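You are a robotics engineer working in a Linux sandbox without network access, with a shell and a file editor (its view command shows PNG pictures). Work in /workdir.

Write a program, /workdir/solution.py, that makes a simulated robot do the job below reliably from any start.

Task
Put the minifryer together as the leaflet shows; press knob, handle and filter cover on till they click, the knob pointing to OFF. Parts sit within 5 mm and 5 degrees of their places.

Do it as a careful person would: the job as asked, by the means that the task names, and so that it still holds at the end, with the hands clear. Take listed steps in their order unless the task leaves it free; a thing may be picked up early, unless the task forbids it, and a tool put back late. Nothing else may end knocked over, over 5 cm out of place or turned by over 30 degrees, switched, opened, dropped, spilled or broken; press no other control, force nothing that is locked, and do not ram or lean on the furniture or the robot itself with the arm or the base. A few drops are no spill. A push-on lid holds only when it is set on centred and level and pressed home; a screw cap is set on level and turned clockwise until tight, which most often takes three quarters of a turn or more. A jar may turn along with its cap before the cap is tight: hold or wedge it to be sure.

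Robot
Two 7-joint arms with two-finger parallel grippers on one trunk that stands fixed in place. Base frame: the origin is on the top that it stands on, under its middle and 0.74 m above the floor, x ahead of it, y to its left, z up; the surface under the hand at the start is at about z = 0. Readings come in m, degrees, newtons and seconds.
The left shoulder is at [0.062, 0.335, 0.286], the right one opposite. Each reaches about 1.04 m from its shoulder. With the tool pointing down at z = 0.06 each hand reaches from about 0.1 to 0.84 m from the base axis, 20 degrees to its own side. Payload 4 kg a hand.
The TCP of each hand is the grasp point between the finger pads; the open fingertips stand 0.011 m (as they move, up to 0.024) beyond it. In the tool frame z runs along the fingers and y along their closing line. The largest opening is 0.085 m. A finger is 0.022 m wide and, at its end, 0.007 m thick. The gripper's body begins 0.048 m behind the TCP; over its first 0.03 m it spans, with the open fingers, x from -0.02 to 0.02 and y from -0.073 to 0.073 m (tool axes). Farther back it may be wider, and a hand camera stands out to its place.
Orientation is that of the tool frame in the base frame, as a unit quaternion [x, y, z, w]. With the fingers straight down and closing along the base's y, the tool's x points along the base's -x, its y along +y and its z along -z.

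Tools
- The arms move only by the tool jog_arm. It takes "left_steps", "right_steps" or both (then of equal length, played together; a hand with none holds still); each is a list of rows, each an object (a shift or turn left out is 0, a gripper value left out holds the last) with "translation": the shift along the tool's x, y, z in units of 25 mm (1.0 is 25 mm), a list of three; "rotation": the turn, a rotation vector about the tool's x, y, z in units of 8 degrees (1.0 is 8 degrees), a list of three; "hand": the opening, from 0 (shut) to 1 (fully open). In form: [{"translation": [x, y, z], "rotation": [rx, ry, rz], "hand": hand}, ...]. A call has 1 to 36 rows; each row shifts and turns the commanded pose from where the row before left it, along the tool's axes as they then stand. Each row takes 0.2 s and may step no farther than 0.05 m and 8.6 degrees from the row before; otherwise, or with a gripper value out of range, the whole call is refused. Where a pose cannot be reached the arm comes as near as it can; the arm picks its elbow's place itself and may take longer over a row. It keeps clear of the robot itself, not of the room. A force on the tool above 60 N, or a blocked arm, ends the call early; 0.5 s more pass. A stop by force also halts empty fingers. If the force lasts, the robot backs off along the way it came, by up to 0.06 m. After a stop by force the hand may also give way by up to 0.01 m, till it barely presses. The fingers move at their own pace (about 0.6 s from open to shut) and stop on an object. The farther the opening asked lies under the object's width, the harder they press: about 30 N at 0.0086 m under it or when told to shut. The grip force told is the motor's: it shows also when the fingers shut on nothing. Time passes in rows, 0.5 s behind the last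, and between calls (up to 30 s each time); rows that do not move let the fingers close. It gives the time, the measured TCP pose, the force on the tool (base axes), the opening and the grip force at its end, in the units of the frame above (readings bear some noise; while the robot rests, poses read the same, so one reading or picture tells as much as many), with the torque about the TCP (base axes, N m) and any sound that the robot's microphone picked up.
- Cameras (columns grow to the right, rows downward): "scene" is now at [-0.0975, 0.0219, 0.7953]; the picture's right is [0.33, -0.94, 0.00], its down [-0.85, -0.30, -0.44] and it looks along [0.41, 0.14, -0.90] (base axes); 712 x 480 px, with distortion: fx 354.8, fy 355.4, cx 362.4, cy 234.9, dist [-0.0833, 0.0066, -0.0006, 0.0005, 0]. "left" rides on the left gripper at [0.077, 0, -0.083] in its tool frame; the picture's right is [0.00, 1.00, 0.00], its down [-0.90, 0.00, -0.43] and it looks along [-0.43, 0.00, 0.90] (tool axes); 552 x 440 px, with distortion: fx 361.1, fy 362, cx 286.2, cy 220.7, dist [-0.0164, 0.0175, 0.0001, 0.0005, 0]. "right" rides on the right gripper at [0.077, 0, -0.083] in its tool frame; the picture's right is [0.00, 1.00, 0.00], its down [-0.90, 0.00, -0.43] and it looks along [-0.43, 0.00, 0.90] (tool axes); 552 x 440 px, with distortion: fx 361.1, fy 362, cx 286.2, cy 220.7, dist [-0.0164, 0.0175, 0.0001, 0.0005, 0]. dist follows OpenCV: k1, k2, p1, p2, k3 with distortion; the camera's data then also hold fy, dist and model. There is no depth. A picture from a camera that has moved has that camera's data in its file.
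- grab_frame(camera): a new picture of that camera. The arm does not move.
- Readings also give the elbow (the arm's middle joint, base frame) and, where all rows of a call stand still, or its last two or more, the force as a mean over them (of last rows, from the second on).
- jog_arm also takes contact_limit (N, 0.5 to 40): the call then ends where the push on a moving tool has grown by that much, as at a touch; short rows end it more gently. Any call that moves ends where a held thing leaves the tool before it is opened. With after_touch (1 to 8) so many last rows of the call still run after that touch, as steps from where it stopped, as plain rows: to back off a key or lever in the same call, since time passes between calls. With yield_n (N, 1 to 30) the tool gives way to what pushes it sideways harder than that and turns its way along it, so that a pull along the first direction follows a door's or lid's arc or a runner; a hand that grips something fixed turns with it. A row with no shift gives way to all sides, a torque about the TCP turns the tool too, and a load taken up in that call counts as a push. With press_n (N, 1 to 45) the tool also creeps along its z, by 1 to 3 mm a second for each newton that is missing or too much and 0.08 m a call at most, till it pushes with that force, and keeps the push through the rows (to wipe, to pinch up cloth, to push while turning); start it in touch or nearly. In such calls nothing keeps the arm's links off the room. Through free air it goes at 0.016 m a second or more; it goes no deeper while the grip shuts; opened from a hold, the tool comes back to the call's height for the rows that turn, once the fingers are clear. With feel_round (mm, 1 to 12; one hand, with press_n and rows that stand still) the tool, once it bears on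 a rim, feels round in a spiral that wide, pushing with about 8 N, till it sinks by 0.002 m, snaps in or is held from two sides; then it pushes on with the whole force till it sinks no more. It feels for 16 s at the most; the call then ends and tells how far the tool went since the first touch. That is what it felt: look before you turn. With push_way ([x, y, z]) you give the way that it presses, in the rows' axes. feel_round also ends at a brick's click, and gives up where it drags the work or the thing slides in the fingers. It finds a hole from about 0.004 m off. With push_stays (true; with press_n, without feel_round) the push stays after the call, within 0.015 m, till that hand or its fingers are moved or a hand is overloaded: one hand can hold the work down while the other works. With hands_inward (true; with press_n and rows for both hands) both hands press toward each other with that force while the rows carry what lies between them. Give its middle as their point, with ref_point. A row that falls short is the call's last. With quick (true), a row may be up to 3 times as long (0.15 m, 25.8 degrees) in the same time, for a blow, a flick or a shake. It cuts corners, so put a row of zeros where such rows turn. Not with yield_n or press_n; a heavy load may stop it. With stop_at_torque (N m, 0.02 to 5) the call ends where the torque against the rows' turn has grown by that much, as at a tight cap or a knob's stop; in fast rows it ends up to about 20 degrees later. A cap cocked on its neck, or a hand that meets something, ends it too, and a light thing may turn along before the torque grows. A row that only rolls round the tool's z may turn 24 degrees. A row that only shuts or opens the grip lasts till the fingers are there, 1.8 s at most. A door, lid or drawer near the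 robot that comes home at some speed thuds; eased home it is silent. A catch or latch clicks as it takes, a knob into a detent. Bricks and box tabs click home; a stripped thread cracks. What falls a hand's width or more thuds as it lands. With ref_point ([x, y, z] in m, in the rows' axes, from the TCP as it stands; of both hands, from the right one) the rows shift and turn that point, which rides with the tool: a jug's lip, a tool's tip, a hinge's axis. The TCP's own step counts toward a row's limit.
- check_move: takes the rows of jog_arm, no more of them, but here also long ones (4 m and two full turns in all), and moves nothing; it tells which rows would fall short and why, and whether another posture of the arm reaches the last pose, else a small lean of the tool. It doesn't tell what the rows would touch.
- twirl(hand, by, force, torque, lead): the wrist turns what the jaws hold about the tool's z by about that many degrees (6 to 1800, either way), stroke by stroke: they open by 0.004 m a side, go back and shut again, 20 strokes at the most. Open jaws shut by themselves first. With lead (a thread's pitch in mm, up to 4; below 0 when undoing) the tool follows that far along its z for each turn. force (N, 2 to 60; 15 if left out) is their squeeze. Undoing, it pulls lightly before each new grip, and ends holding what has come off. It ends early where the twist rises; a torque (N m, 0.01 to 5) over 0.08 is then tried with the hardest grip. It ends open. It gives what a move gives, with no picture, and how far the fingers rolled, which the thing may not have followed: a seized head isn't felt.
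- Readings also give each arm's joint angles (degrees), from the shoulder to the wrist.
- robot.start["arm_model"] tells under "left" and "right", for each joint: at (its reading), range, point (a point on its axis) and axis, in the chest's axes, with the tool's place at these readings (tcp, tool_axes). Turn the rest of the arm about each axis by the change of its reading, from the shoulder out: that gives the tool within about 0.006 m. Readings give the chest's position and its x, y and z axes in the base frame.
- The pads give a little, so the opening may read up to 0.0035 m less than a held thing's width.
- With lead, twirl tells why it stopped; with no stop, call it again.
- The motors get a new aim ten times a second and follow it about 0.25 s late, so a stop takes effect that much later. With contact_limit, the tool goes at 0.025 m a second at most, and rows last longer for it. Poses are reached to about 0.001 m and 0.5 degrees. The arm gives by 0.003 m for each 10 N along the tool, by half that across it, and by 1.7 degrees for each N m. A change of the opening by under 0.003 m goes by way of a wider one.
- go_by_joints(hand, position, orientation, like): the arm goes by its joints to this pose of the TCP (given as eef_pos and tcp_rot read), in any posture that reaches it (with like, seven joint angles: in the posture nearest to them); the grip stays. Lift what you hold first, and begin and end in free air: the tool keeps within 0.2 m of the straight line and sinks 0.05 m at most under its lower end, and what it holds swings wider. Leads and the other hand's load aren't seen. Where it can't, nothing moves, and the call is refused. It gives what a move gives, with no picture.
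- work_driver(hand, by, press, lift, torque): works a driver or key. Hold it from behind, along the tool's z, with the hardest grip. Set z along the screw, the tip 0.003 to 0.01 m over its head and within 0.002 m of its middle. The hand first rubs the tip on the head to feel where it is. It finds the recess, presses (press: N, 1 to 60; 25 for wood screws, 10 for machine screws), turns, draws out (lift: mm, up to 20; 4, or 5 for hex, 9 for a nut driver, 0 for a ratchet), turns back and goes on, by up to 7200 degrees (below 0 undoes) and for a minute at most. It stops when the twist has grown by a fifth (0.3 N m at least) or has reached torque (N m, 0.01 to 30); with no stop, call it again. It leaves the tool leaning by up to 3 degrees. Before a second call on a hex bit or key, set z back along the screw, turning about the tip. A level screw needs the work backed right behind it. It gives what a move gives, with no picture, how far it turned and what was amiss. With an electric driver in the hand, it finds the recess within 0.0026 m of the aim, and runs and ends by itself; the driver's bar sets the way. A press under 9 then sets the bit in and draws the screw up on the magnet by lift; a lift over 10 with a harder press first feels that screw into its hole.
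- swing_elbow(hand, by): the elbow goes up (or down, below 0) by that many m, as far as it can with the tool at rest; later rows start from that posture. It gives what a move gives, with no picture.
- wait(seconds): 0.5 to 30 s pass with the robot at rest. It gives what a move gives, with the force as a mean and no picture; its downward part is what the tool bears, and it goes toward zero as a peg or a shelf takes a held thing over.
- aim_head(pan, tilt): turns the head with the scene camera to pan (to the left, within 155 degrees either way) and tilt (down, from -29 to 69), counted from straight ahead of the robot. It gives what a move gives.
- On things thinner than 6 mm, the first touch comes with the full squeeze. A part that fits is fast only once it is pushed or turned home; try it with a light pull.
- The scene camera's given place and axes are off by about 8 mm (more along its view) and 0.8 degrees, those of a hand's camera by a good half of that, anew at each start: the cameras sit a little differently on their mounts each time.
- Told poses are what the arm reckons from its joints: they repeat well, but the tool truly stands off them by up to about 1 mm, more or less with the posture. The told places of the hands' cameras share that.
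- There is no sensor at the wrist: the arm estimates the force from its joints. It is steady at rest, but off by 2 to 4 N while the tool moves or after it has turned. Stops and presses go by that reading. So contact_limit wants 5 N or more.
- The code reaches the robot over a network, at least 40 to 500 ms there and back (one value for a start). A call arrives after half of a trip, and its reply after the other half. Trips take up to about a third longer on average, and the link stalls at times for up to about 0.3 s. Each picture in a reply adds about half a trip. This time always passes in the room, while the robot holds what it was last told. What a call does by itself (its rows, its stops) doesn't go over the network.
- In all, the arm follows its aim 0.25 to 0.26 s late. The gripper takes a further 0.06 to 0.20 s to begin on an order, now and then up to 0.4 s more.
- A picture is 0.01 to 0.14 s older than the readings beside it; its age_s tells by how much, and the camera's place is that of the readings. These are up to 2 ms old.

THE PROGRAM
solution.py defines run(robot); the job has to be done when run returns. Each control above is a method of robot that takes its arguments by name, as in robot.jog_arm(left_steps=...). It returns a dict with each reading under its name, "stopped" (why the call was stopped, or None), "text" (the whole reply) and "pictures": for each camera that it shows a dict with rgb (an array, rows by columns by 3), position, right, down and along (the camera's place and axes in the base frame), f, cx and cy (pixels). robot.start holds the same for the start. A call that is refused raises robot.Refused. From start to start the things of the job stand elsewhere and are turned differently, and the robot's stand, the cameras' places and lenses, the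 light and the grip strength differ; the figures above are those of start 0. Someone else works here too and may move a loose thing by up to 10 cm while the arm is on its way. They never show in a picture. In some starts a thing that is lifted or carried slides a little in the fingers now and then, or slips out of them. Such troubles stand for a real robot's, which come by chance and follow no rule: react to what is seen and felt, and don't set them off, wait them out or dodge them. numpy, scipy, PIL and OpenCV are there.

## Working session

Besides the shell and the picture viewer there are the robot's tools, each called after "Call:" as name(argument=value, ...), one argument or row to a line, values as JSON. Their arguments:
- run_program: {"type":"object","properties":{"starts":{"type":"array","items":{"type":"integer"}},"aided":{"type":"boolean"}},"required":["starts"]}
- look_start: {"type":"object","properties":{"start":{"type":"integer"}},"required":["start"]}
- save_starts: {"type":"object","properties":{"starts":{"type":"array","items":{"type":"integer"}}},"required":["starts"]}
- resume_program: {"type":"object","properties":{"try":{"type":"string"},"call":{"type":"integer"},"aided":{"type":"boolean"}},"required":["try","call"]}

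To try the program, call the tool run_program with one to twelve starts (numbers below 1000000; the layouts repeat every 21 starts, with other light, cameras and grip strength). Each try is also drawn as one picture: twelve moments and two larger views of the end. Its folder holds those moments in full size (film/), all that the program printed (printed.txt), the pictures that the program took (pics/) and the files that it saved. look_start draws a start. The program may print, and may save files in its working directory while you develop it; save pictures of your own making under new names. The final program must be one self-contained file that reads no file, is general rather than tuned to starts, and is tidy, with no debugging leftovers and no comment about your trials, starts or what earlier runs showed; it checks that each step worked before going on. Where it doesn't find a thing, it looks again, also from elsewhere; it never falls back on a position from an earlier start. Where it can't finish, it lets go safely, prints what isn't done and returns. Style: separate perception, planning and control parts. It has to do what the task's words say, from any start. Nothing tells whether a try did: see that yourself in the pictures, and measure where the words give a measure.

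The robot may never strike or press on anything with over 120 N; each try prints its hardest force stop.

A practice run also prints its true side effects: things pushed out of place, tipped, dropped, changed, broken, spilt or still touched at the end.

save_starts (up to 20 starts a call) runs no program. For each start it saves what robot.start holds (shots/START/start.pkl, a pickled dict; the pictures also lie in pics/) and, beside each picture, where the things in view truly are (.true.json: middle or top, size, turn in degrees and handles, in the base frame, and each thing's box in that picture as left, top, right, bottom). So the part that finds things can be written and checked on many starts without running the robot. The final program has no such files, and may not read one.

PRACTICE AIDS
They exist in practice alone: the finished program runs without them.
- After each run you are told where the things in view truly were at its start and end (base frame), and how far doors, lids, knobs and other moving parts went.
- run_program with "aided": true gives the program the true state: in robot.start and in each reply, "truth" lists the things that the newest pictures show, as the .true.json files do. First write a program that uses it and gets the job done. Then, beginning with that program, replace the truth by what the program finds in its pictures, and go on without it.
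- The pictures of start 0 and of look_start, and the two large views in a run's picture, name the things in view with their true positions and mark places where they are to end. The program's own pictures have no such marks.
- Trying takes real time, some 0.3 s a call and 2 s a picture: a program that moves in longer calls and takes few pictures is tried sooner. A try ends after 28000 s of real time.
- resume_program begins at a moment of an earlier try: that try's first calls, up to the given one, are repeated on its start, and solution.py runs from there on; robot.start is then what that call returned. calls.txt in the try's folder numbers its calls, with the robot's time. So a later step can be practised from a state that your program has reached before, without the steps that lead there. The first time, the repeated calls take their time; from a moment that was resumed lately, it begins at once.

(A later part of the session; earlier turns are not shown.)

Call:
run_program(
  starts=[69,70,71],
  aided=true,
)

```text
start 69: the program ran to its end; ended at 520 s after 217 calls; force stops 0; side effects: none; picture: runs/020_start69/film.png
truly, at the start (base frame, m): minifryer housing middle [0.39, 0.231, 0.062], turned -96.0 degrees; oil pan middle [0.262, 0.681, 0.058], turned 96.0 degrees; control head middle [0.61, -0.216, 0.082], turned 101.0 degrees; small fry basket middle [0.437, 0.49, 0.06], turned 173.0 degrees; minifryer lid middle [0.435, -0.001, 0.034], turned -90.0 degrees; grease filter middle [0.112, 0.043, 0.005], turned -66.0 degrees; heat knob middle [0.31, -0.019, 0.019], turned -25.0 degrees; basket handle middle [0.226, 0.466, 0.017], turned -173.0 degrees; filter cover middle [0.319, -0.189, 0.015], turned 149.0 degrees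; minifryer leaflet middle [0.653, 0.218, 0.133], turned -90.0 degrees; blue prep board middle [0.365, -0.071, 0.004], turned -90.0 degrees
truly, at the end (base frame, m): minifryer housing middle [0.39, 0.231, 0.062], turned -96.0 degrees; oil pan middle [0.263, 0.639, 0.058], turned 94.0 degrees; control head middle [0.61, -0.216, 0.082], turned 101.0 degrees; small fry basket middle [0.437, 0.49, 0.06], turned 173.0 degrees; minifryer lid middle [0.435, -0.001, 0.034], turned -90.0 degrees; grease filter middle [0.112, 0.043, 0.005], turned -66.0 degrees; heat knob middle [0.31, -0.019, 0.019], turned -25.0 degrees; basket handle middle [0.226, 0.466, 0.017], turned -173.0 degrees; filter cover middle [0.319, -0.189, 0.015], turned 149.0 degrees; white prep board middle [0.347, 0.533, 0.004], turned -97.0 degrees

start 70: the program ran to its end; ended at 476 s after 212 calls; force stops 0; side effects: none; picture: runs/020_start70/film.png
truly, at the start (base frame, m): minifryer housing middle [0.392, 0.118, 0.062], turned -95.0 degrees; oil pan middle [0.239, 0.54, 0.058], turned 109.0 degrees; control head middle [0.489, -0.317, 0.085], turned 12.0 degrees; small fry basket middle [0.447, 0.386, 0.06], turned -176.0 degrees; minifryer lid middle [0.435, -0.101, 0.034], turned -90.0 degrees; grease filter middle [0.29, -0.041, 0.013], turned 164.0 degrees; heat knob middle [0.355, -0.331, 0.019], turned 97.0 degrees; basket handle middle [0.202, 0.34, 0.017], turned 168.0 degrees; filter cover middle [0.159, 0.043, 0.007], turned 163.0 degrees; minifryer leaflet middle [0.65, 0.145, 0.133], turned -90.0 degrees; blue prep board middle [0.365, -0.171, 0.004], turned -90.0 degrees
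truly, at the end (base frame, m): minifryer housing middle [0.392, 0.118, 0.062], turned -95.0 degrees; oil pan middle [0.258, 0.438, 0.069], turned 112.0 degrees; control head middle [0.489, -0.317, 0.085], turned 12.0 degrees; small fry basket middle [0.448, 0.386, 0.06], turned -176.0 degrees; minifryer lid middle [0.435, -0.101, 0.034], turned -90.0 degrees; grease filter middle [0.29, -0.041, 0.013], turned 164.0 degrees; heat knob middle [0.355, -0.331, 0.019], turned 97.0 degrees; basket handle middle [0.202, 0.34, 0.017], turned 168.0 degrees; filter cover middle [0.159, 0.043, 0.007], turned 163.0 degrees; white prep board middle [0.35, 0.41, 0.004], turned -86.0 degrees

start 71: the program ran to its end; ended at 509 s after 221 calls; force stops 0; side effects: none; picture: runs/020_start71/film.png
truly, at the start (base frame, m): minifryer housing middle [0.387, 0.25, 0.062], turned -86.0 degrees; oil pan middle [0.28, 0.578, 0.058], turned -92.0 degrees; control head middle [0.507, -0.207, 0.085], turned 89.0 degrees; small fry basket middle [0.443, 0.487, 0.06], turned 178.0 degrees; minifryer lid middle [0.435, -0.001, 0.034], turned -90.0 degrees; grease filter middle [0.297, 0.088, 0.013], turned -94.0 degrees; heat knob middle [0.389, -0.306, 0.011], turned 58.0 degrees; basket handle middle [0.257, 0.4, 0.017], turned -103.0 degrees; filter cover middle [0.289, -0.15, 0.015], turned -129.0 degrees; minifryer leaflet middle [0.645, 0.234, 0.133], turned -90.0 degrees; blue prep board middle [0.365, -0.071, 0.004], turned -90.0 degrees
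truly, at the end (base frame, m): minifryer housing middle [0.387, 0.25, 0.062], turned -86.0 degrees; oil pan middle [0.278, 0.55, 0.058], turned -95.0 degrees; control head middle [0.507, -0.207, 0.085], turned 89.0 degrees; small fry basket middle [0.443, 0.487, 0.06], turned 178.0 degrees; minifryer lid middle [0.435, -0.001, 0.034], turned -90.0 degrees; grease filter middle [0.297, 0.088, 0.013], turned -94.0 degrees; heat knob middle [0.389, -0.306, 0.011], turned 58.0 degrees; basket handle middle [0.257, 0.4, 0.017], turned -103.0 degrees; filter cover middle [0.289, -0.15, 0.015], turned -129.0 degrees; white prep board middle [0.349, 0.521, 0.004], turned -92.0 degrees
```

```bash
cd /workdir; grep -h " X \|PLAN\|Error" runs/020*/log.txt | cut -c1-190
```

```text
  93.8 PLAN pan left grip 1 lean 18 cost 2.3 seat
 171.6 X 28 0 shut w 10.8 tilt 2 c [1. 3. 4.] | up w 10.8 tilt 20 c [-0. 20. 22.] | later w 10.8 tilt 19 c [-0. 20. 21.]
 210.8 X 35 15 shut w 10.8 tilt 0 c [ 0. -0.  0.] | up w 10.3 tilt 1 c [-1.  0.  0.] | later w 10.3 tilt 1 c [-0.  1.  0.]
 250.4 X 35 0 shut w 11.2 tilt 1 c [-1.  2.  3.] | up w 11.5 tilt 10 c [-1. 10. 13.] | later w 11.2 tilt 12 c [-1. 11. 14.]
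 288.1 X 39 10 shut w 11.5 tilt 0 c [ 1. -1. -1.] | up w 11.5 tilt 0 c [ 1. -1. -0.] | later w 11.5 tilt 1 c [ 1. -0. -0.]
 326.4 X 43 10 shut w 9.6 tilt 1 c [ 1. -2. -2.] | up w 9.6 tilt 1 c [-0. -1. -2.] | later w 9.6 tilt 2 c [ 0. -1. -1.]
 364.2 X 48 8 shut w 8.4 tilt 0 c [-0. -1. -0.] | up w 8.4 tilt 0 c [ 0. -0. -0.] | later w 8.4 tilt 0 c [-1. -0.  0.]
 402.8 X 55 8 shut w 7.2 tilt 0 c [-0. -1.  1.] | up w 7.2 tilt 1 c [0. 0. 1.] | later w 7.2 tilt 1 c [-0. -0.  2.]
 442.0 X 43 0 shut w 9.6 tilt 1 c [-0.  4.  3.] | up w 9.6 tilt 3 c [-1.  4.  4.] | later w 9.6 tilt 4 c [-1.  5.  6.]
 479.9 X 55 0 shut w 8.9 tilt 1 c [-1.  3.  4.] | up w 7.2 tilt 9 c [-1.  8. 13.] | later w 7.2 tilt 9 c [-1.  8. 13.]
 520.1 X 28 18.5 shut w 10.8 tilt 0 c [-0.  0. -0.] | up w 10.8 tilt 0 c [ 0. -0. -2.] | later w 10.8 tilt 0 c [-1.  0. -1.]
  88.4 PLAN pan left grip 1 lean 18 cost 2.4 seat
 159.7 X 28 0 shut w 10.8 tilt 1 c [-1.  2.  3.] | up w 10.4 tilt 5 c [-1.  3.  6.] | later w 10.8 tilt 19 c [-1. 20. 21.]
 197.1 X 35 15 shut w 12.0 tilt 3 c [-0. -4. -7.] | up w 12.0 tilt 4 c [-1. -5. -7.] | later w 12.0 tilt 3 c [-1. -5. -7.]
 233.7 X 35 0 shut w 11.2 tilt 2 c [-1.  3.  4.] | up w 12.0 tilt 8 c [-1.  8. 10.] | later w 12.0 tilt 9 c [-1.  8. 11.]
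 271.2 X 39 10 shut w 9.2 tilt 1 c [ 0. -1. -7.] | up w 9.2 tilt 1 c [ 0. -1. -7.] | later w 9.2 tilt 1 c [ 0. -1. -6.]
 308.5 X 43 10 shut w 9.2 tilt 1 c [-1. -2. -4.] | up w 9.2 tilt 2 c [ 0. -2. -4.] | later w 9.2 tilt 2 c [-1. -1. -4.]
 344.1 X 48 8 shut w 8.0 tilt 0 c [ 0. -1. -2.] | up w 8.0 tilt 1 c [-0. -0. -2.] | later w 8.0 tilt 0 c [-0. -0. -1.]
 379.5 X 55 8 shut w 7.2 tilt 0 c [-0. -1. -0.] | up w 7.2 tilt 1 c [ 1. -0.  0.] | later w 7.2 tilt 1 c [0. 1. 0.]
 403.7 X 43 0 shut w 10.0 tilt 1 c [-1.  4.  3.] | up w 9.2 tilt 3 c [-1.  5.  4.] |  stopped in row 16 (left hand): the held thing left the tool; the
 439.2 X 55 0 shut w 0.0 tilt 7 c [ 10. 116.   6.] | up w 0.0 tilt 7 c [ 11. 117. 110.] | later w 0.0 tilt 7 c [ 10. 117.  90.]
 475.8 X 28 18.5 shut w 0.0 tilt 9 c [ -3.  96. -44.] | up w 0.0 tilt 9 c [ -3. 134.  70.] | later w 0.0 tilt 9 c [ -3. 128.  50.]
  86.5 PLAN pan left grip 3 lean 18 cost 4.2 seat
 159.9 X 28 0 shut w 11.1 tilt 1 c [-2.  3.  3.] | up w 10.5 tilt 5 c [-1.  4.  6.] | later w 10.5 tilt 4 c [-1.  5.  6.]
 194.9 X 35 15 shut w 10.7 tilt 0 c [-2.  0.  0.] | up w 10.7 tilt 1 c [-2.  1. -0.] | later w 10.7 tilt 0 c [-2.  1.  1.]
 230.7 X 35 0 shut w 11.5 tilt 1 c [-1.  3.  3.] | up w 12.8 tilt 6 c [-1.  7.  8.] | later w 12.0 tilt 10 c [-1. 10. 10.]
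 266.5 X 39 10 shut w 11.5 tilt 0 c [-1.  0. -1.] | up w 11.5 tilt 1 c [-1.  0. -1.] | later w 11.5 tilt 0 c [-1. -0. -1.]
 300.8 X 43 10 shut w 9.2 tilt 1 c [-2. -1. -2.] | up w 9.2 tilt 2 c [-1. -1. -2.] | later w 9.7 tilt 2 c [-1.  2.  3.]
 335.2 X 48 8 shut w 8.4 tilt 1 c [-0.  0. -2.] | up w 8.4 tilt 1 c [ 0. -0. -1.] | later w 8.4 tilt 1 c [-1.  0. -1.]
 369.2 X 55 8 shut w 6.7 tilt 0 c [-2.  1. -1.] | up w 7.1 tilt 1 c [-2.  1. -0.] | later w 7.1 tilt 1 c [-2.  1. -0.]
 405.6 X 43 0 shut w 10.1 tilt 1 c [-2.  4.  3.] | up w 9.2 tilt 3 c [-1.  5.  4.] | later w 9.2 tilt 4 c [-1.  5.  4.]
 439.6 X 55 0 shut w 8.4 tilt 1 c [-2.  5.  4.] | up w 7.1 tilt 9 c [-2.  8. 12.] | later w 7.1 tilt 9 c [-1.  9. 11.]
 509.0 X 28 18.5 shut w 10.7 tilt 0 c [ 2. -2. -0.] | up w 10.7 tilt 1 c [2. 1. 1.] | later w 10.7 tilt 3 c [2. 3. 6.]
```

```bash
cd /workdir && wc -l src/*.py && ls dev && ls runs | tail -20
```

```text
  121 src/00_geometry.py
  172 src/10_shape.py
  140 src/11_parts.py
   48 src/12_gripper.py
   79 src/13_table.py
  161 src/20_view.py
   67 src/21_fit.py
   45 src/22_calibrate.py
   68 src/23_find.py
  151 src/24_scene.py
   47 src/30_arm.py
  185 src/31_plan.py
  116 src/40_hand.py
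   44 src/41_crew.py
  180 src/42_transfer.py
  101 src/43_job.py
 1725 total
__pycache__
a.py
arm_numeric.py
ba.py
base0.py
build.py
dims.py
ev.py
exp1.py
held.py
hooks.py
lib.py
mont.py
mounts7.pkl
ortho.py
parts_fitted1.py
parts_nominal.py
scenes
show.py
sub.py
surv.py
survey_collect.py
survey_fit.pkl
survey_scene.pkl
t_cal.py
t_find.py
t_held.py
t_plan.py
t_prop.py
t_survey.py
t_why.py
x_pan.py
016_start59
016_start60
016_start61
016_start62
017_start63
017_start64
018_start63
018_start64
018_start65
019_start66
019_start67
019_start68
019_start69
019_start70
019_start71
019_start72
019_start73
020_start69
020_start70
020_start71
```

```bash
cd /workdir && cat src/00_geometry.py src/10_shape.py src/11_parts.py
```

```text
"""Assembles the minifryer in the leaflet's order.

The file has five parts: geometry, models, perception, planning and control.
Poses are 4 x 4 matrices in metres; the models are drawn in millimetres.
"""
import itertools
from collections import defaultdict
from copy import copy
from dataclasses import dataclass, replace
from functools import cached_property, lru_cache

import cv2
import numpy as np
from scipy.linalg import block_diag
from scipy.spatial.transform import Rotation

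# ======================================================================
# Geometry
# ======================================================================

MM = 0.001
X, Y, Z = np.eye(3)


def unit(v):
    return v / np.maximum(np.linalg.norm(v, axis=-1, keepdims=True), 1e-12)


def dot(a, b):
    return np.einsum("...i,...i->...", a, b)


def pose(rotation=np.eye(3), position=(0, 0, 0)):
    result = np.eye(4)
    result[:3, :3] = rotation
    result[:3, 3] = position
    return result


def shift(x=0.0, y=0.0, z=0.0):
    return pose(position=(x, y, z))


def turn(axis, degrees):
    return pose(Rotation.from_rotvec(np.radians(degrees) * np.asarray(axis, float)).as_matrix())


def inverse(frame):
    return pose(frame[:3, :3].T, -frame[:3, :3].T @ frame[:3, 3])


def apply(frame, points):
    return np.asarray(points) @ frame[:3, :3].T + frame[:3, 3]


def nudge(step):
    """The pose that shifts by step[:3] and turns by the rotation vector step[3:6]."""
    return pose(Rotation.from_rotvec(step[3:6]).as_matrix(), step[:3])


def step_between(a, b):
    """The step for which a @ nudge(step) is b."""
    change = inverse(a) @ b
    return np.r_[change[:3, 3], Rotation.from_matrix(change[:3, :3]).as_rotvec()]


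def gap(a, b):
    """The distance (m) and the angle (degrees) between two poses."""
    step = step_between(a, b)
    return np.linalg.norm(step[:3]), np.degrees(np.linalg.norm(step[3:]))


def yaw_of(frame):
    return np.degrees(np.arctan2(frame[1, 0] - frame[0, 1], frame[0, 0] + frame[1, 1]))


def tilt_of(frame):
    return np.degrees(np.arccos(np.clip(frame[2, 2], -1, 1)))


def wrap(degrees):
    return (degrees + 180) % 360 - 180


def level(frame):
    return shift(*frame[:3, 3]) @ turn(Z, yaw_of(frame))


def box_corners(boxes):
    """The eight corners of each box; a box is a pair of lowest and highest corner."""
    picks = np.array(list(itertools.product((0, 1), repeat=3)))
    return np.asarray(boxes)[:, picks, np.arange(3)]


def separation(boxes_a, frame_a, boxes_b, frame_b):
    """The least gap between two sets of boxes; below 0 by as much as they overlap."""
    axes_a, axes_b = frame_a[:3, :3].T, frame_b[:3, :3].T
    crossed = np.cross(axes_a[:, None], axes_b).reshape(9, 3)
    axes = np.concatenate([axes_a, axes_b, unit(crossed[dot(crossed, crossed) > 1e-6])])
    (middle_a, half_a), (middle_b, half_b) = (
        (apply(frame, boxes.mean(axis=1)) @ axes.T, np.ptp(boxes, axis=1) / 2 @ np.abs(axes @ frame[:3, :3]).T)
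        for boxes, frame in ((boxes_a, frame_a), (boxes_b, frame_b)))
    return (np.abs(middle_a[:, None] - middle_b) - half_a[:, None] - half_b).max(axis=2).min()


def extent(boxes, frame):
    """The lowest and the highest x, y and z that the boxes reach."""
    corners = apply(frame, box_corners(boxes))
    return corners.min(axis=(0, 1)), corners.max(axis=(0, 1))


def rays_blocked(eye, points, boxes):
    """For each point and box, whether the box lies between the eye and the point."""
    rays = points - eye
    scale = 1 / np.where(np.abs(rays) < 1e-9, 1e-9, rays).T.copy()[..., None]
    low, high = ((boxes[:, end] - eye).T.copy()[:, None] * scale for end in (0, 1))
    enter, leave = np.minimum(low, high).max(axis=0), np.maximum(low, high).min(axis=0)
    reach = 1 - 0.8 * MM / np.linalg.norm(rays, axis=1, keepdims=True)
    return (enter < leave) & (enter < reach) & (leave > 0)


# ======================================================================
# Models
# ======================================================================

ANY, DARK, LIGHT, RED, PALE = range(5)  # how the inside of an edge differs from its outside
OUTLINE, CREASE, PAINT, WIRE = range(4)  # why an edge shows


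def rounded_rectangle(xs, ys, corner, spacing):
    """Points along a rounded rectangle at z = 0, and their outward normals."""
    centres = np.array([[xs[1] - corner, ys[1] - corner, 0], [xs[0] + corner, ys[1] - corner, 0],
                        [xs[0] + corner, ys[0] + corner, 0], [xs[1] - corner, ys[0] + corner, 0]])
    points, normals = [], []
    for side in range(4):
        a, b = centres[side], centres[(side + 1) % 4]
        count = round(corner * np.pi / 2 / spacing)
        places = [(a, side + (i + 0.5) / count) for i in range(count)]
        count = round(np.linalg.norm(b - a) / spacing)
        places += [(a + (b - a) * (i + 0.5) / count, side + 1) for i in range(count)]
        for centre, quarters in places:
            normals.append(np.cos(quarters * np.pi / 2) * X + np.sin(quarters * np.pi / 2) * Y)
            points.append(centre + corner * normals[-1])
    return np.array(points), np.array(normals)


class Shape:
    """A rigid thing: samples of the edges that show in pictures, and boxes that fill it.

    An edge is a strip of a cylinder (of radius 0 if it is sharp) between two faces.
    """

    def __init__(self, spacing):
        self.spacing = spacing
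        self.edges = {}
        self.boxes = np.zeros((0, 2, 3))
        self.opaque = np.zeros(0, bool)
        self.mesh = np.zeros((0, 3))  # points amid a dense field of edges
        self.halo = 0.0  # how far beyond its boxes it hides or blurs the edges of other things

    def box(self, xs, ys, zs, opaque=True):
        self.boxes = np.concatenate([self.boxes, [np.sort([xs, ys, zs]).T * MM]])
        self.opaque = np.append(self.opaque, opaque)
        return len(self.boxes) - 1

    def add(self, points, tangent, face_a, face_b, radius, kind, look, owner=-1):
        count = len(points)
        vectors = dict(point=points * MM, tangent=tangent, face_a=face_a, face_b=face_b)
        scalars = dict(radius=radius * MM, kind=kind, look=look, owner=owner)
        new = {key: np.broadcast_to(value, (count, 3)) for key, value in vectors.items()}
        new.update({key: np.full(count, value) for key, value in scalars.items()})
        self.edges = {key: np.concatenate([self.edges.get(key, value[:0]), value]) for key, value in new.items()}

    def line(self, a, b, face_a, face_b, radius, kind, look, owner=-1):
        a, b = np.array(a, float), np.array(b, float)
        count = max(1, round(np.linalg.norm(b - a) / self.spacing))
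        points = a + np.outer((np.arange(count) + 0.5) / count, b - a)
        self.add(points, unit(b - a), face_a, face_b, radius, kind, look, owner)

    def ring(self, xs, ys, z, corner, kind, look, radius=0, up=1, out=1, owner=-1):
        """A level edge round a rounded rectangle; out = -1 makes it the rim of a hole."""
        points, normals = rounded_rectangle(xs, ys, corner, self.spacing)
        points = points - out * radius * normals + (z - up * radius) * Z
        self.add(points, np.cross(Z, normals), up * Z, out * normals, radius, kind, look, owner)

    def block(self, xs, ys, zs, look, radius=0, corner=0, kind=OUTLINE, solid=True, ends=(-1, 1)):
        """An upright prism with its edges rounded by radius and its corners by corner."""
        corner = max(corner, radius)
        inset = 0.3 * corner * np.array([1, -1])
        owner = self.box(xs + inset, ys + inset, zs) if solid else -1
        for up in ends:
            self.ring(xs, ys, zs[max(up, 0)], corner, kind, look, radius, up, owner=owner)
        for sx, sy in itertools.product((-1, 1), repeat=2):
            x, y = xs[max(sx, 0)] - sx * corner, ys[max(sy, 0)] - sy * corner
            self.line((x, y, zs[0] + radius), (x, y, zs[1] - radius), sx * X, sy * Y, corner, OUTLINE, look, owner)

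    def walls(self, xs, ys, zs, thickness, opaque=True):
        for end, inward in ((0, thickness), (1, -thickness)):
            self.box((xs[end], xs[end] + inward), ys, zs, opaque)
            self.box(xs, (ys[end], ys[end] + inward), zs, opaque)

    def post(self, x, y, radius, zs):
        for wide, deep in ((1, 0.4), (0.92, 0.71), (0.71, 0.92), (0.4, 1)):
            self.box(span(wide * radius, x), span(deep * radius, y), zs)

    def tub(self, half_x, half_y, zs, corner, thickness):
        """Walls round the origin, with a post in each rounded corner."""
        for side in (-1, 1):
            self.box((side * half_x, side * (half_x - thickness)), span(half_y - 0.75 * corner), zs)
            self.box(span(half_x - 0.75 * corner), (side * half_y, side * (half_y - thickness)), zs)
            for end in (-1, 1):
                post = 0.3 * corner + np.array([0, 0.7 * thickness])
                self.box(side * (half_x - post), end * (half_y - post), zs)

    def spot(self, x, y, z, radius, look):
        self.ring(span(radius, x), span(radius, y), z, radius, PAINT, look)

    def loop(self, xs, ys, z, stroke):
        """A white oval of the lettering."""
        corner = 0.49 * min(np.ptp(xs), np.ptp(ys))
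        self.ring(xs, ys, z, corner, PAINT, LIGHT)
        self.ring(xs - span(stroke), ys - span(stroke), z, corner - stroke, PAINT, DARK)

    def wire(self, corners, radius, bend):
        """A bent rod, whose bends take up the length bend on each side of a corner."""
        corners = np.array(corners, float)
        for a, b in zip(corners, corners[1:]):
            along = unit(b - a) * bend
            owner = self.box(*np.c_[np.minimum(a, b) - radius, np.maximum(a, b) + radius], opaque=False)
            self.line(a + along, b - along, Z, Z, radius, WIRE, ANY, owner)
            self.line(b - along, a + along, Z, Z, radius, WIRE, ANY, owner)

    def hoop(self, xs, ys, z, corner, radius):
        points, normals = rounded_rectangle(xs, ys, corner, self.spacing)
        for side in (-1, 1):
            self.add(points + z * Z, side * np.cross(Z, normals), Z, Z, radius, WIRE, ANY)

    @cached_property
    def bounds(self):
        return np.array([self.boxes[:, 0].min(axis=0), self.boxes[:, 1].max(axis=0)])

    @cached_property
    def plan(self):
        """Some 70 points on the level edges that face upward, and their directions in degrees."""
        points, tangent = self.contours(10 * Z)[0], self.edges["tangent"]
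        hidden = rays_blocked(10 * Z, points + 6 * MM * Z, self.boxes[self.opaque] + span(4 * MM)[:, None] * (X + Y))
        index = np.flatnonzero((self.edges["face_a"][:, 2] > 0.9) & (np.abs(tangent[:, 2]) < 0.1) & ~hidden.any(axis=1))
        picked, distance = [index[0]], np.inf
        for _ in range(min(len(index), 70) - 1):
            distance = np.minimum(distance, np.linalg.norm(points[index] - points[picked[-1]], axis=1))
            picked.append(index[distance.argmax()])
        return points[picked], np.degrees(np.arctan2(tangent[picked, 1], tangent[picked, 0]))

    def contours(self, eye):
        """Each edge sample as seen from eye: its point, outward direction, look and whether it shows."""
        edges = self.edges
        kind, face_a, face_b = edges["kind"], edges["face_a"], edges["face_b"]
        sight = unit(eye - edges["point"])
        facing_a, facing_b = dot(face_a, sight), dot(face_b, sight)
        outward = unit(np.cross(edges["tangent"], sight))
        away = np.where((kind == PAINT)[:, None], face_b, face_a + face_b)
        outward[(kind != WIRE) & (dot(outward, away) < 0)] *= -1
        outline = (kind <= CREASE) & (facing_a * facing_b < 0)
        crease = (kind == CREASE) & (np.minimum(facing_a, facing_b) > 0.2)
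        shows = outline | crease | (kind == WIRE) | ((kind == PAINT) & (facing_a > 0.2))
        shows &= np.abs(dot(edges["tangent"], sight)) < 0.95
        bulge = np.where(crease[:, None], unit(away), outward)
        points = edges["point"] + edges["radius"][:, None] * bulge
        return points, outward, np.where(crease, ANY, edges["look"]), shows


def span(half, centre=0):
    return np.array([centre - half, centre + half])


def merge(things, frame):
    """One shape, given in the frame, from (shape, pose) pairs that stand parallel to it."""
    whole, pieces = Shape(0), []
    for shape, place in things:
        into, points, owner = inverse(frame) @ place, shape.edges["point"], shape.edges["owner"]
        clear = np.ones(len(points), bool)
        for other, its_place in things:
            if other.halo and other is not shape:
                offsets = np.abs(apply(inverse(its_place) @ place, points)[:, None] - other.boxes.mean(axis=1))
                clear &= (offsets - np.ptp(other.boxes, axis=1) / 2).max(axis=2).min(axis=1) > 2 * other.halo
        piece = dict(shape.edges, point=apply(into, points), owner=np.where(owner < 0, -1, owner + len(whole.boxes)))
        pieces.append({key: values[clear] for key, values in piece.items()})
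        whole.boxes = np.concatenate([whole.boxes, shape.boxes + into[:3, 3]])
        whole.opaque = np.append(whole.opaque, shape.opaque)
    whole.edges = {key: np.concatenate([piece[key] for piece in pieces]) for key in pieces[0]}
    return whole


# Every part stands on z = 0 of its own frame. In the finished fryer all frames are
# parallel, with +y toward the control head and -x toward its OFF mark.

def housing_shape():
    shape = Shape(5)
    shape.hoop(span(81.8), span(86.7), 117.3, 14.0, 1.7)
    shape.block(span(83), span(88), (14, 116), ANY, corner=9.5, solid=False, ends=())
    shape.tub(82, 87, (8, 117), 14, 2)
    shape.block(span(85.5), span(90.5), (0, 14.0), DARK, radius=3, corner=5.0)
    shape.spacing = 3
    shape.block(span(20.0), (-127.9, -88), (97.0, 124.0), DARK, radius=4.7)
    socket = span(34.5), (87, 136.2), (8.0, 100.0)
    shape.block(*socket, DARK, solid=False, ends=(1,))
    shape.walls(*socket, 3)
    return shape


def pan_shape():
    shape = Shape(5)
    flange = span(84.0), span(89.0), (98.8, 99.8)
    shape.block(*flange, DARK, corner=22.0, solid=False)
    shape.ring(span(72.9), span(77.9), flange[2][1], 11.2, CREASE, ANY, out=-1)
    shape.block(span(72.6), span(78.0), (0, 96), DARK, radius=4.0, corner=14.0, solid=False, ends=(-1,))
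    shape.tub(83, 88, (98, 99), 22, 9)
    shape.tub(74, 79, (1, 98), 13, 1)
    shape.box(span(69), span(74), (1, 3))
    shape.halo = 3 * MM
    return shape


def head_shape():
    shape = Shape(4)
    waist, top = 71.0, 146.0
    shape.block(span(49.6), span(22.7), (waist, top), DARK, radius=4.7)
    shape.block(span(29.0), span(17.8, -0.6), (0, waist), DARK, radius=1.5, ends=(-1,))
    riser, back, arm, floor = 20.0, -46.0, 98.5, 4.5
    wide, narrow, tip = 54.0, 20.0, -172.6
    half = [(riser, -20, arm), (riser, back, arm), (riser, back, floor), (wide, -64.0, floor),
            (wide, tip, floor), (narrow, tip, floor), (narrow, -86.0, floor)]
    shape.wire(half + [(-x, y, z) for x, y, z in reversed(half)], 2.5, 8)
    shape.spacing = 2
    shaft = 2.8
    shape.block(span(shaft), span(shaft), (top, 154.0), ANY, corner=shaft, ends=(1,))
    shape.spot(40.4, -11.2, top + 0.5, 2.7, RED)
    shape.spacing, ink = 1.2, top + 0.3
    shape.loop((-35.6, -29.9), (-2.9, 3.2), ink, 1.3)
    for x in (-28.9, -23.9):
        shape.ring((x, x + 1.3), (-2.6, 3.0), ink, 0, PAINT, LIGHT)
        for y, out in ((3.0, Y), (2.0, -Y), (0.3, Y), (-0.7, -Y)):
            shape.line((x + 2, y, ink), (x + 5, y, ink), Z, out, 0, PAINT, LIGHT)
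    shape.ring((20.8, 22.7), (-3.4, 3.4), ink, 0, PAINT, LIGHT)
    shape.loop((24.7, 29.5), (-1.2, 3.7), ink, 1.5)
    shape.loop((30.4, 35.2), (-3.4, 3.7), ink, 1.5)
    shape.loop((19.1, 22.8), (12.2, 17.1), ink, 1.3)
    return shape


def knob_shape():
    shape = Shape(2)
    disc, waist, top = 16.0, 10.3, 22.3
    shape.block(span(disc), span(disc), (0, waist), RED, radius=1.2, corner=disc)
    shape.block(span(15.0), span(6.0), (waist, top), RED, radius=2.5, ends=(1,))
    shape.spacing = 1
    shape.ring((-13.5, -1.9), span(1.2), top, 0, PAINT, PALE)
    return shape


def basket_shape():
    shape = Shape(4)
    shape.hoop(span(63.0), span(63.0), 60.5, 10.8, 1.0)
    shape.walls(span(64), span(64), (0, 60), 4, opaque=False)
    shape.box(span(60), span(60), (0, 2), opaque=False)
    shape.mesh = np.array(list(itertools.product(range(-54, 55, 27), range(-54, 55, 27), (8, 56)))) * MM
    shape.spacing = 2
    strap, root, tip, under, deck = span(10.8), -62.8, -121.8, 89.0, 91.0
    shape.block(strap, (root - 2.0, root), (64, under), ANY, ends=())
    shape.block(strap, (tip, root), (under, deck), ANY)
    shape.block(span(7.0), span(5.0, -108.0), (deck, 103.3), ANY, radius=2.0, ends=(1,))
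    return shape


def handle_shape():
    shape = Shape(3)
    top = 18.0
    shape.block(span(12.8), (-84.7, 11.7), (0, top), DARK, radius=2.5)
    shape.spacing = 2
    shape.spot(0, 0, top + 0.7, 6.9, RED)
    return shape


def lid_shape():
    shape = Shape(5)
    deck = 26.0
    shape.block(span(83.1), span(88.1), (6.7, deck), ANY, kind=CREASE)
    shape.box(span(70), span(75), (0, 6), opaque=False)
    shape.spacing = 3
    shape.block(span(40.0), span(8.0, -8.0), (deck, 52.0), DARK, radius=4.2, ends=(1,))
    shape.ring(span(50.0), (-76.0, -30.0), deck + 0.6, 0, PAINT, DARK)
    vent, wide, deep, wall, mouth, top = 52.0, 33.0, 23.0, 3.0, 12.0, 35.5
    for sx in (-1, 1):
        owner = shape.box((sx * wide, sx * (wide - wall)), span(deep, vent), (deck, top))
        for z, up in ((deck, -Z), (top, Z)):
            for x, y, out in ((wide, deep, sx * X), (wide - wall, deep - wall, -sx * X)):
                shape.line((sx * x, vent - y, z), (sx * x, vent + y, z), up, out, 0, OUTLINE, DARK, owner)
        for sy in (-1, 1):
            owner = shape.box((sx * mouth, sx * wide), (vent + sy * deep, vent + sy * (deep - wall)), (deck, top))
            for z, up in ((deck, -Z), (top, Z)):
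                for x, y, out in ((wide, deep, sy * Y), (wide - wall, deep - wall, -sy * Y)):
                    ends = (sx * mouth, vent + sy * y, z), (sx * x, vent + sy * y, z)
                    shape.line(*ends, up, out, 0, OUTLINE, DARK, owner)
    for slot in range(-5, 6, 2):
        shape.ring(span(2.5, slot * 4.2), span(14.2, vent), deck + 0.4, 2, PAINT, DARK)
    return shape


def filter_shape():
    shape = Shape(2)
    shape.block(span(28.2), span(18.2), (0, 8.6), ANY, kind=CREASE)
    return shape


def cover_shape():
    shape = Shape(3)
    top = 13.0
    shape.block(span(36.0), span(26.0), (11, top), ANY, kind=CREASE, ends=(1,))
    shape.block(span(36.0), span(26.0), (0, 11), ANY, corner=3.0, ends=(-1,))
    for slot in range(-5, 6, 2):
        shape.ring(span(2.6, slot * 4.2), span(14.4), top + 0.7, 2, PAINT, DARK)
    return shape


BOARD_THICKNESS = 8 * MM


def board_shape(width):
    shape = Shape(10)
    shape.block(span(width / 2), span(170), (0, BOARD_THICKNESS / MM), ANY, kind=CREASE, ends=(1,))
    return shape
```

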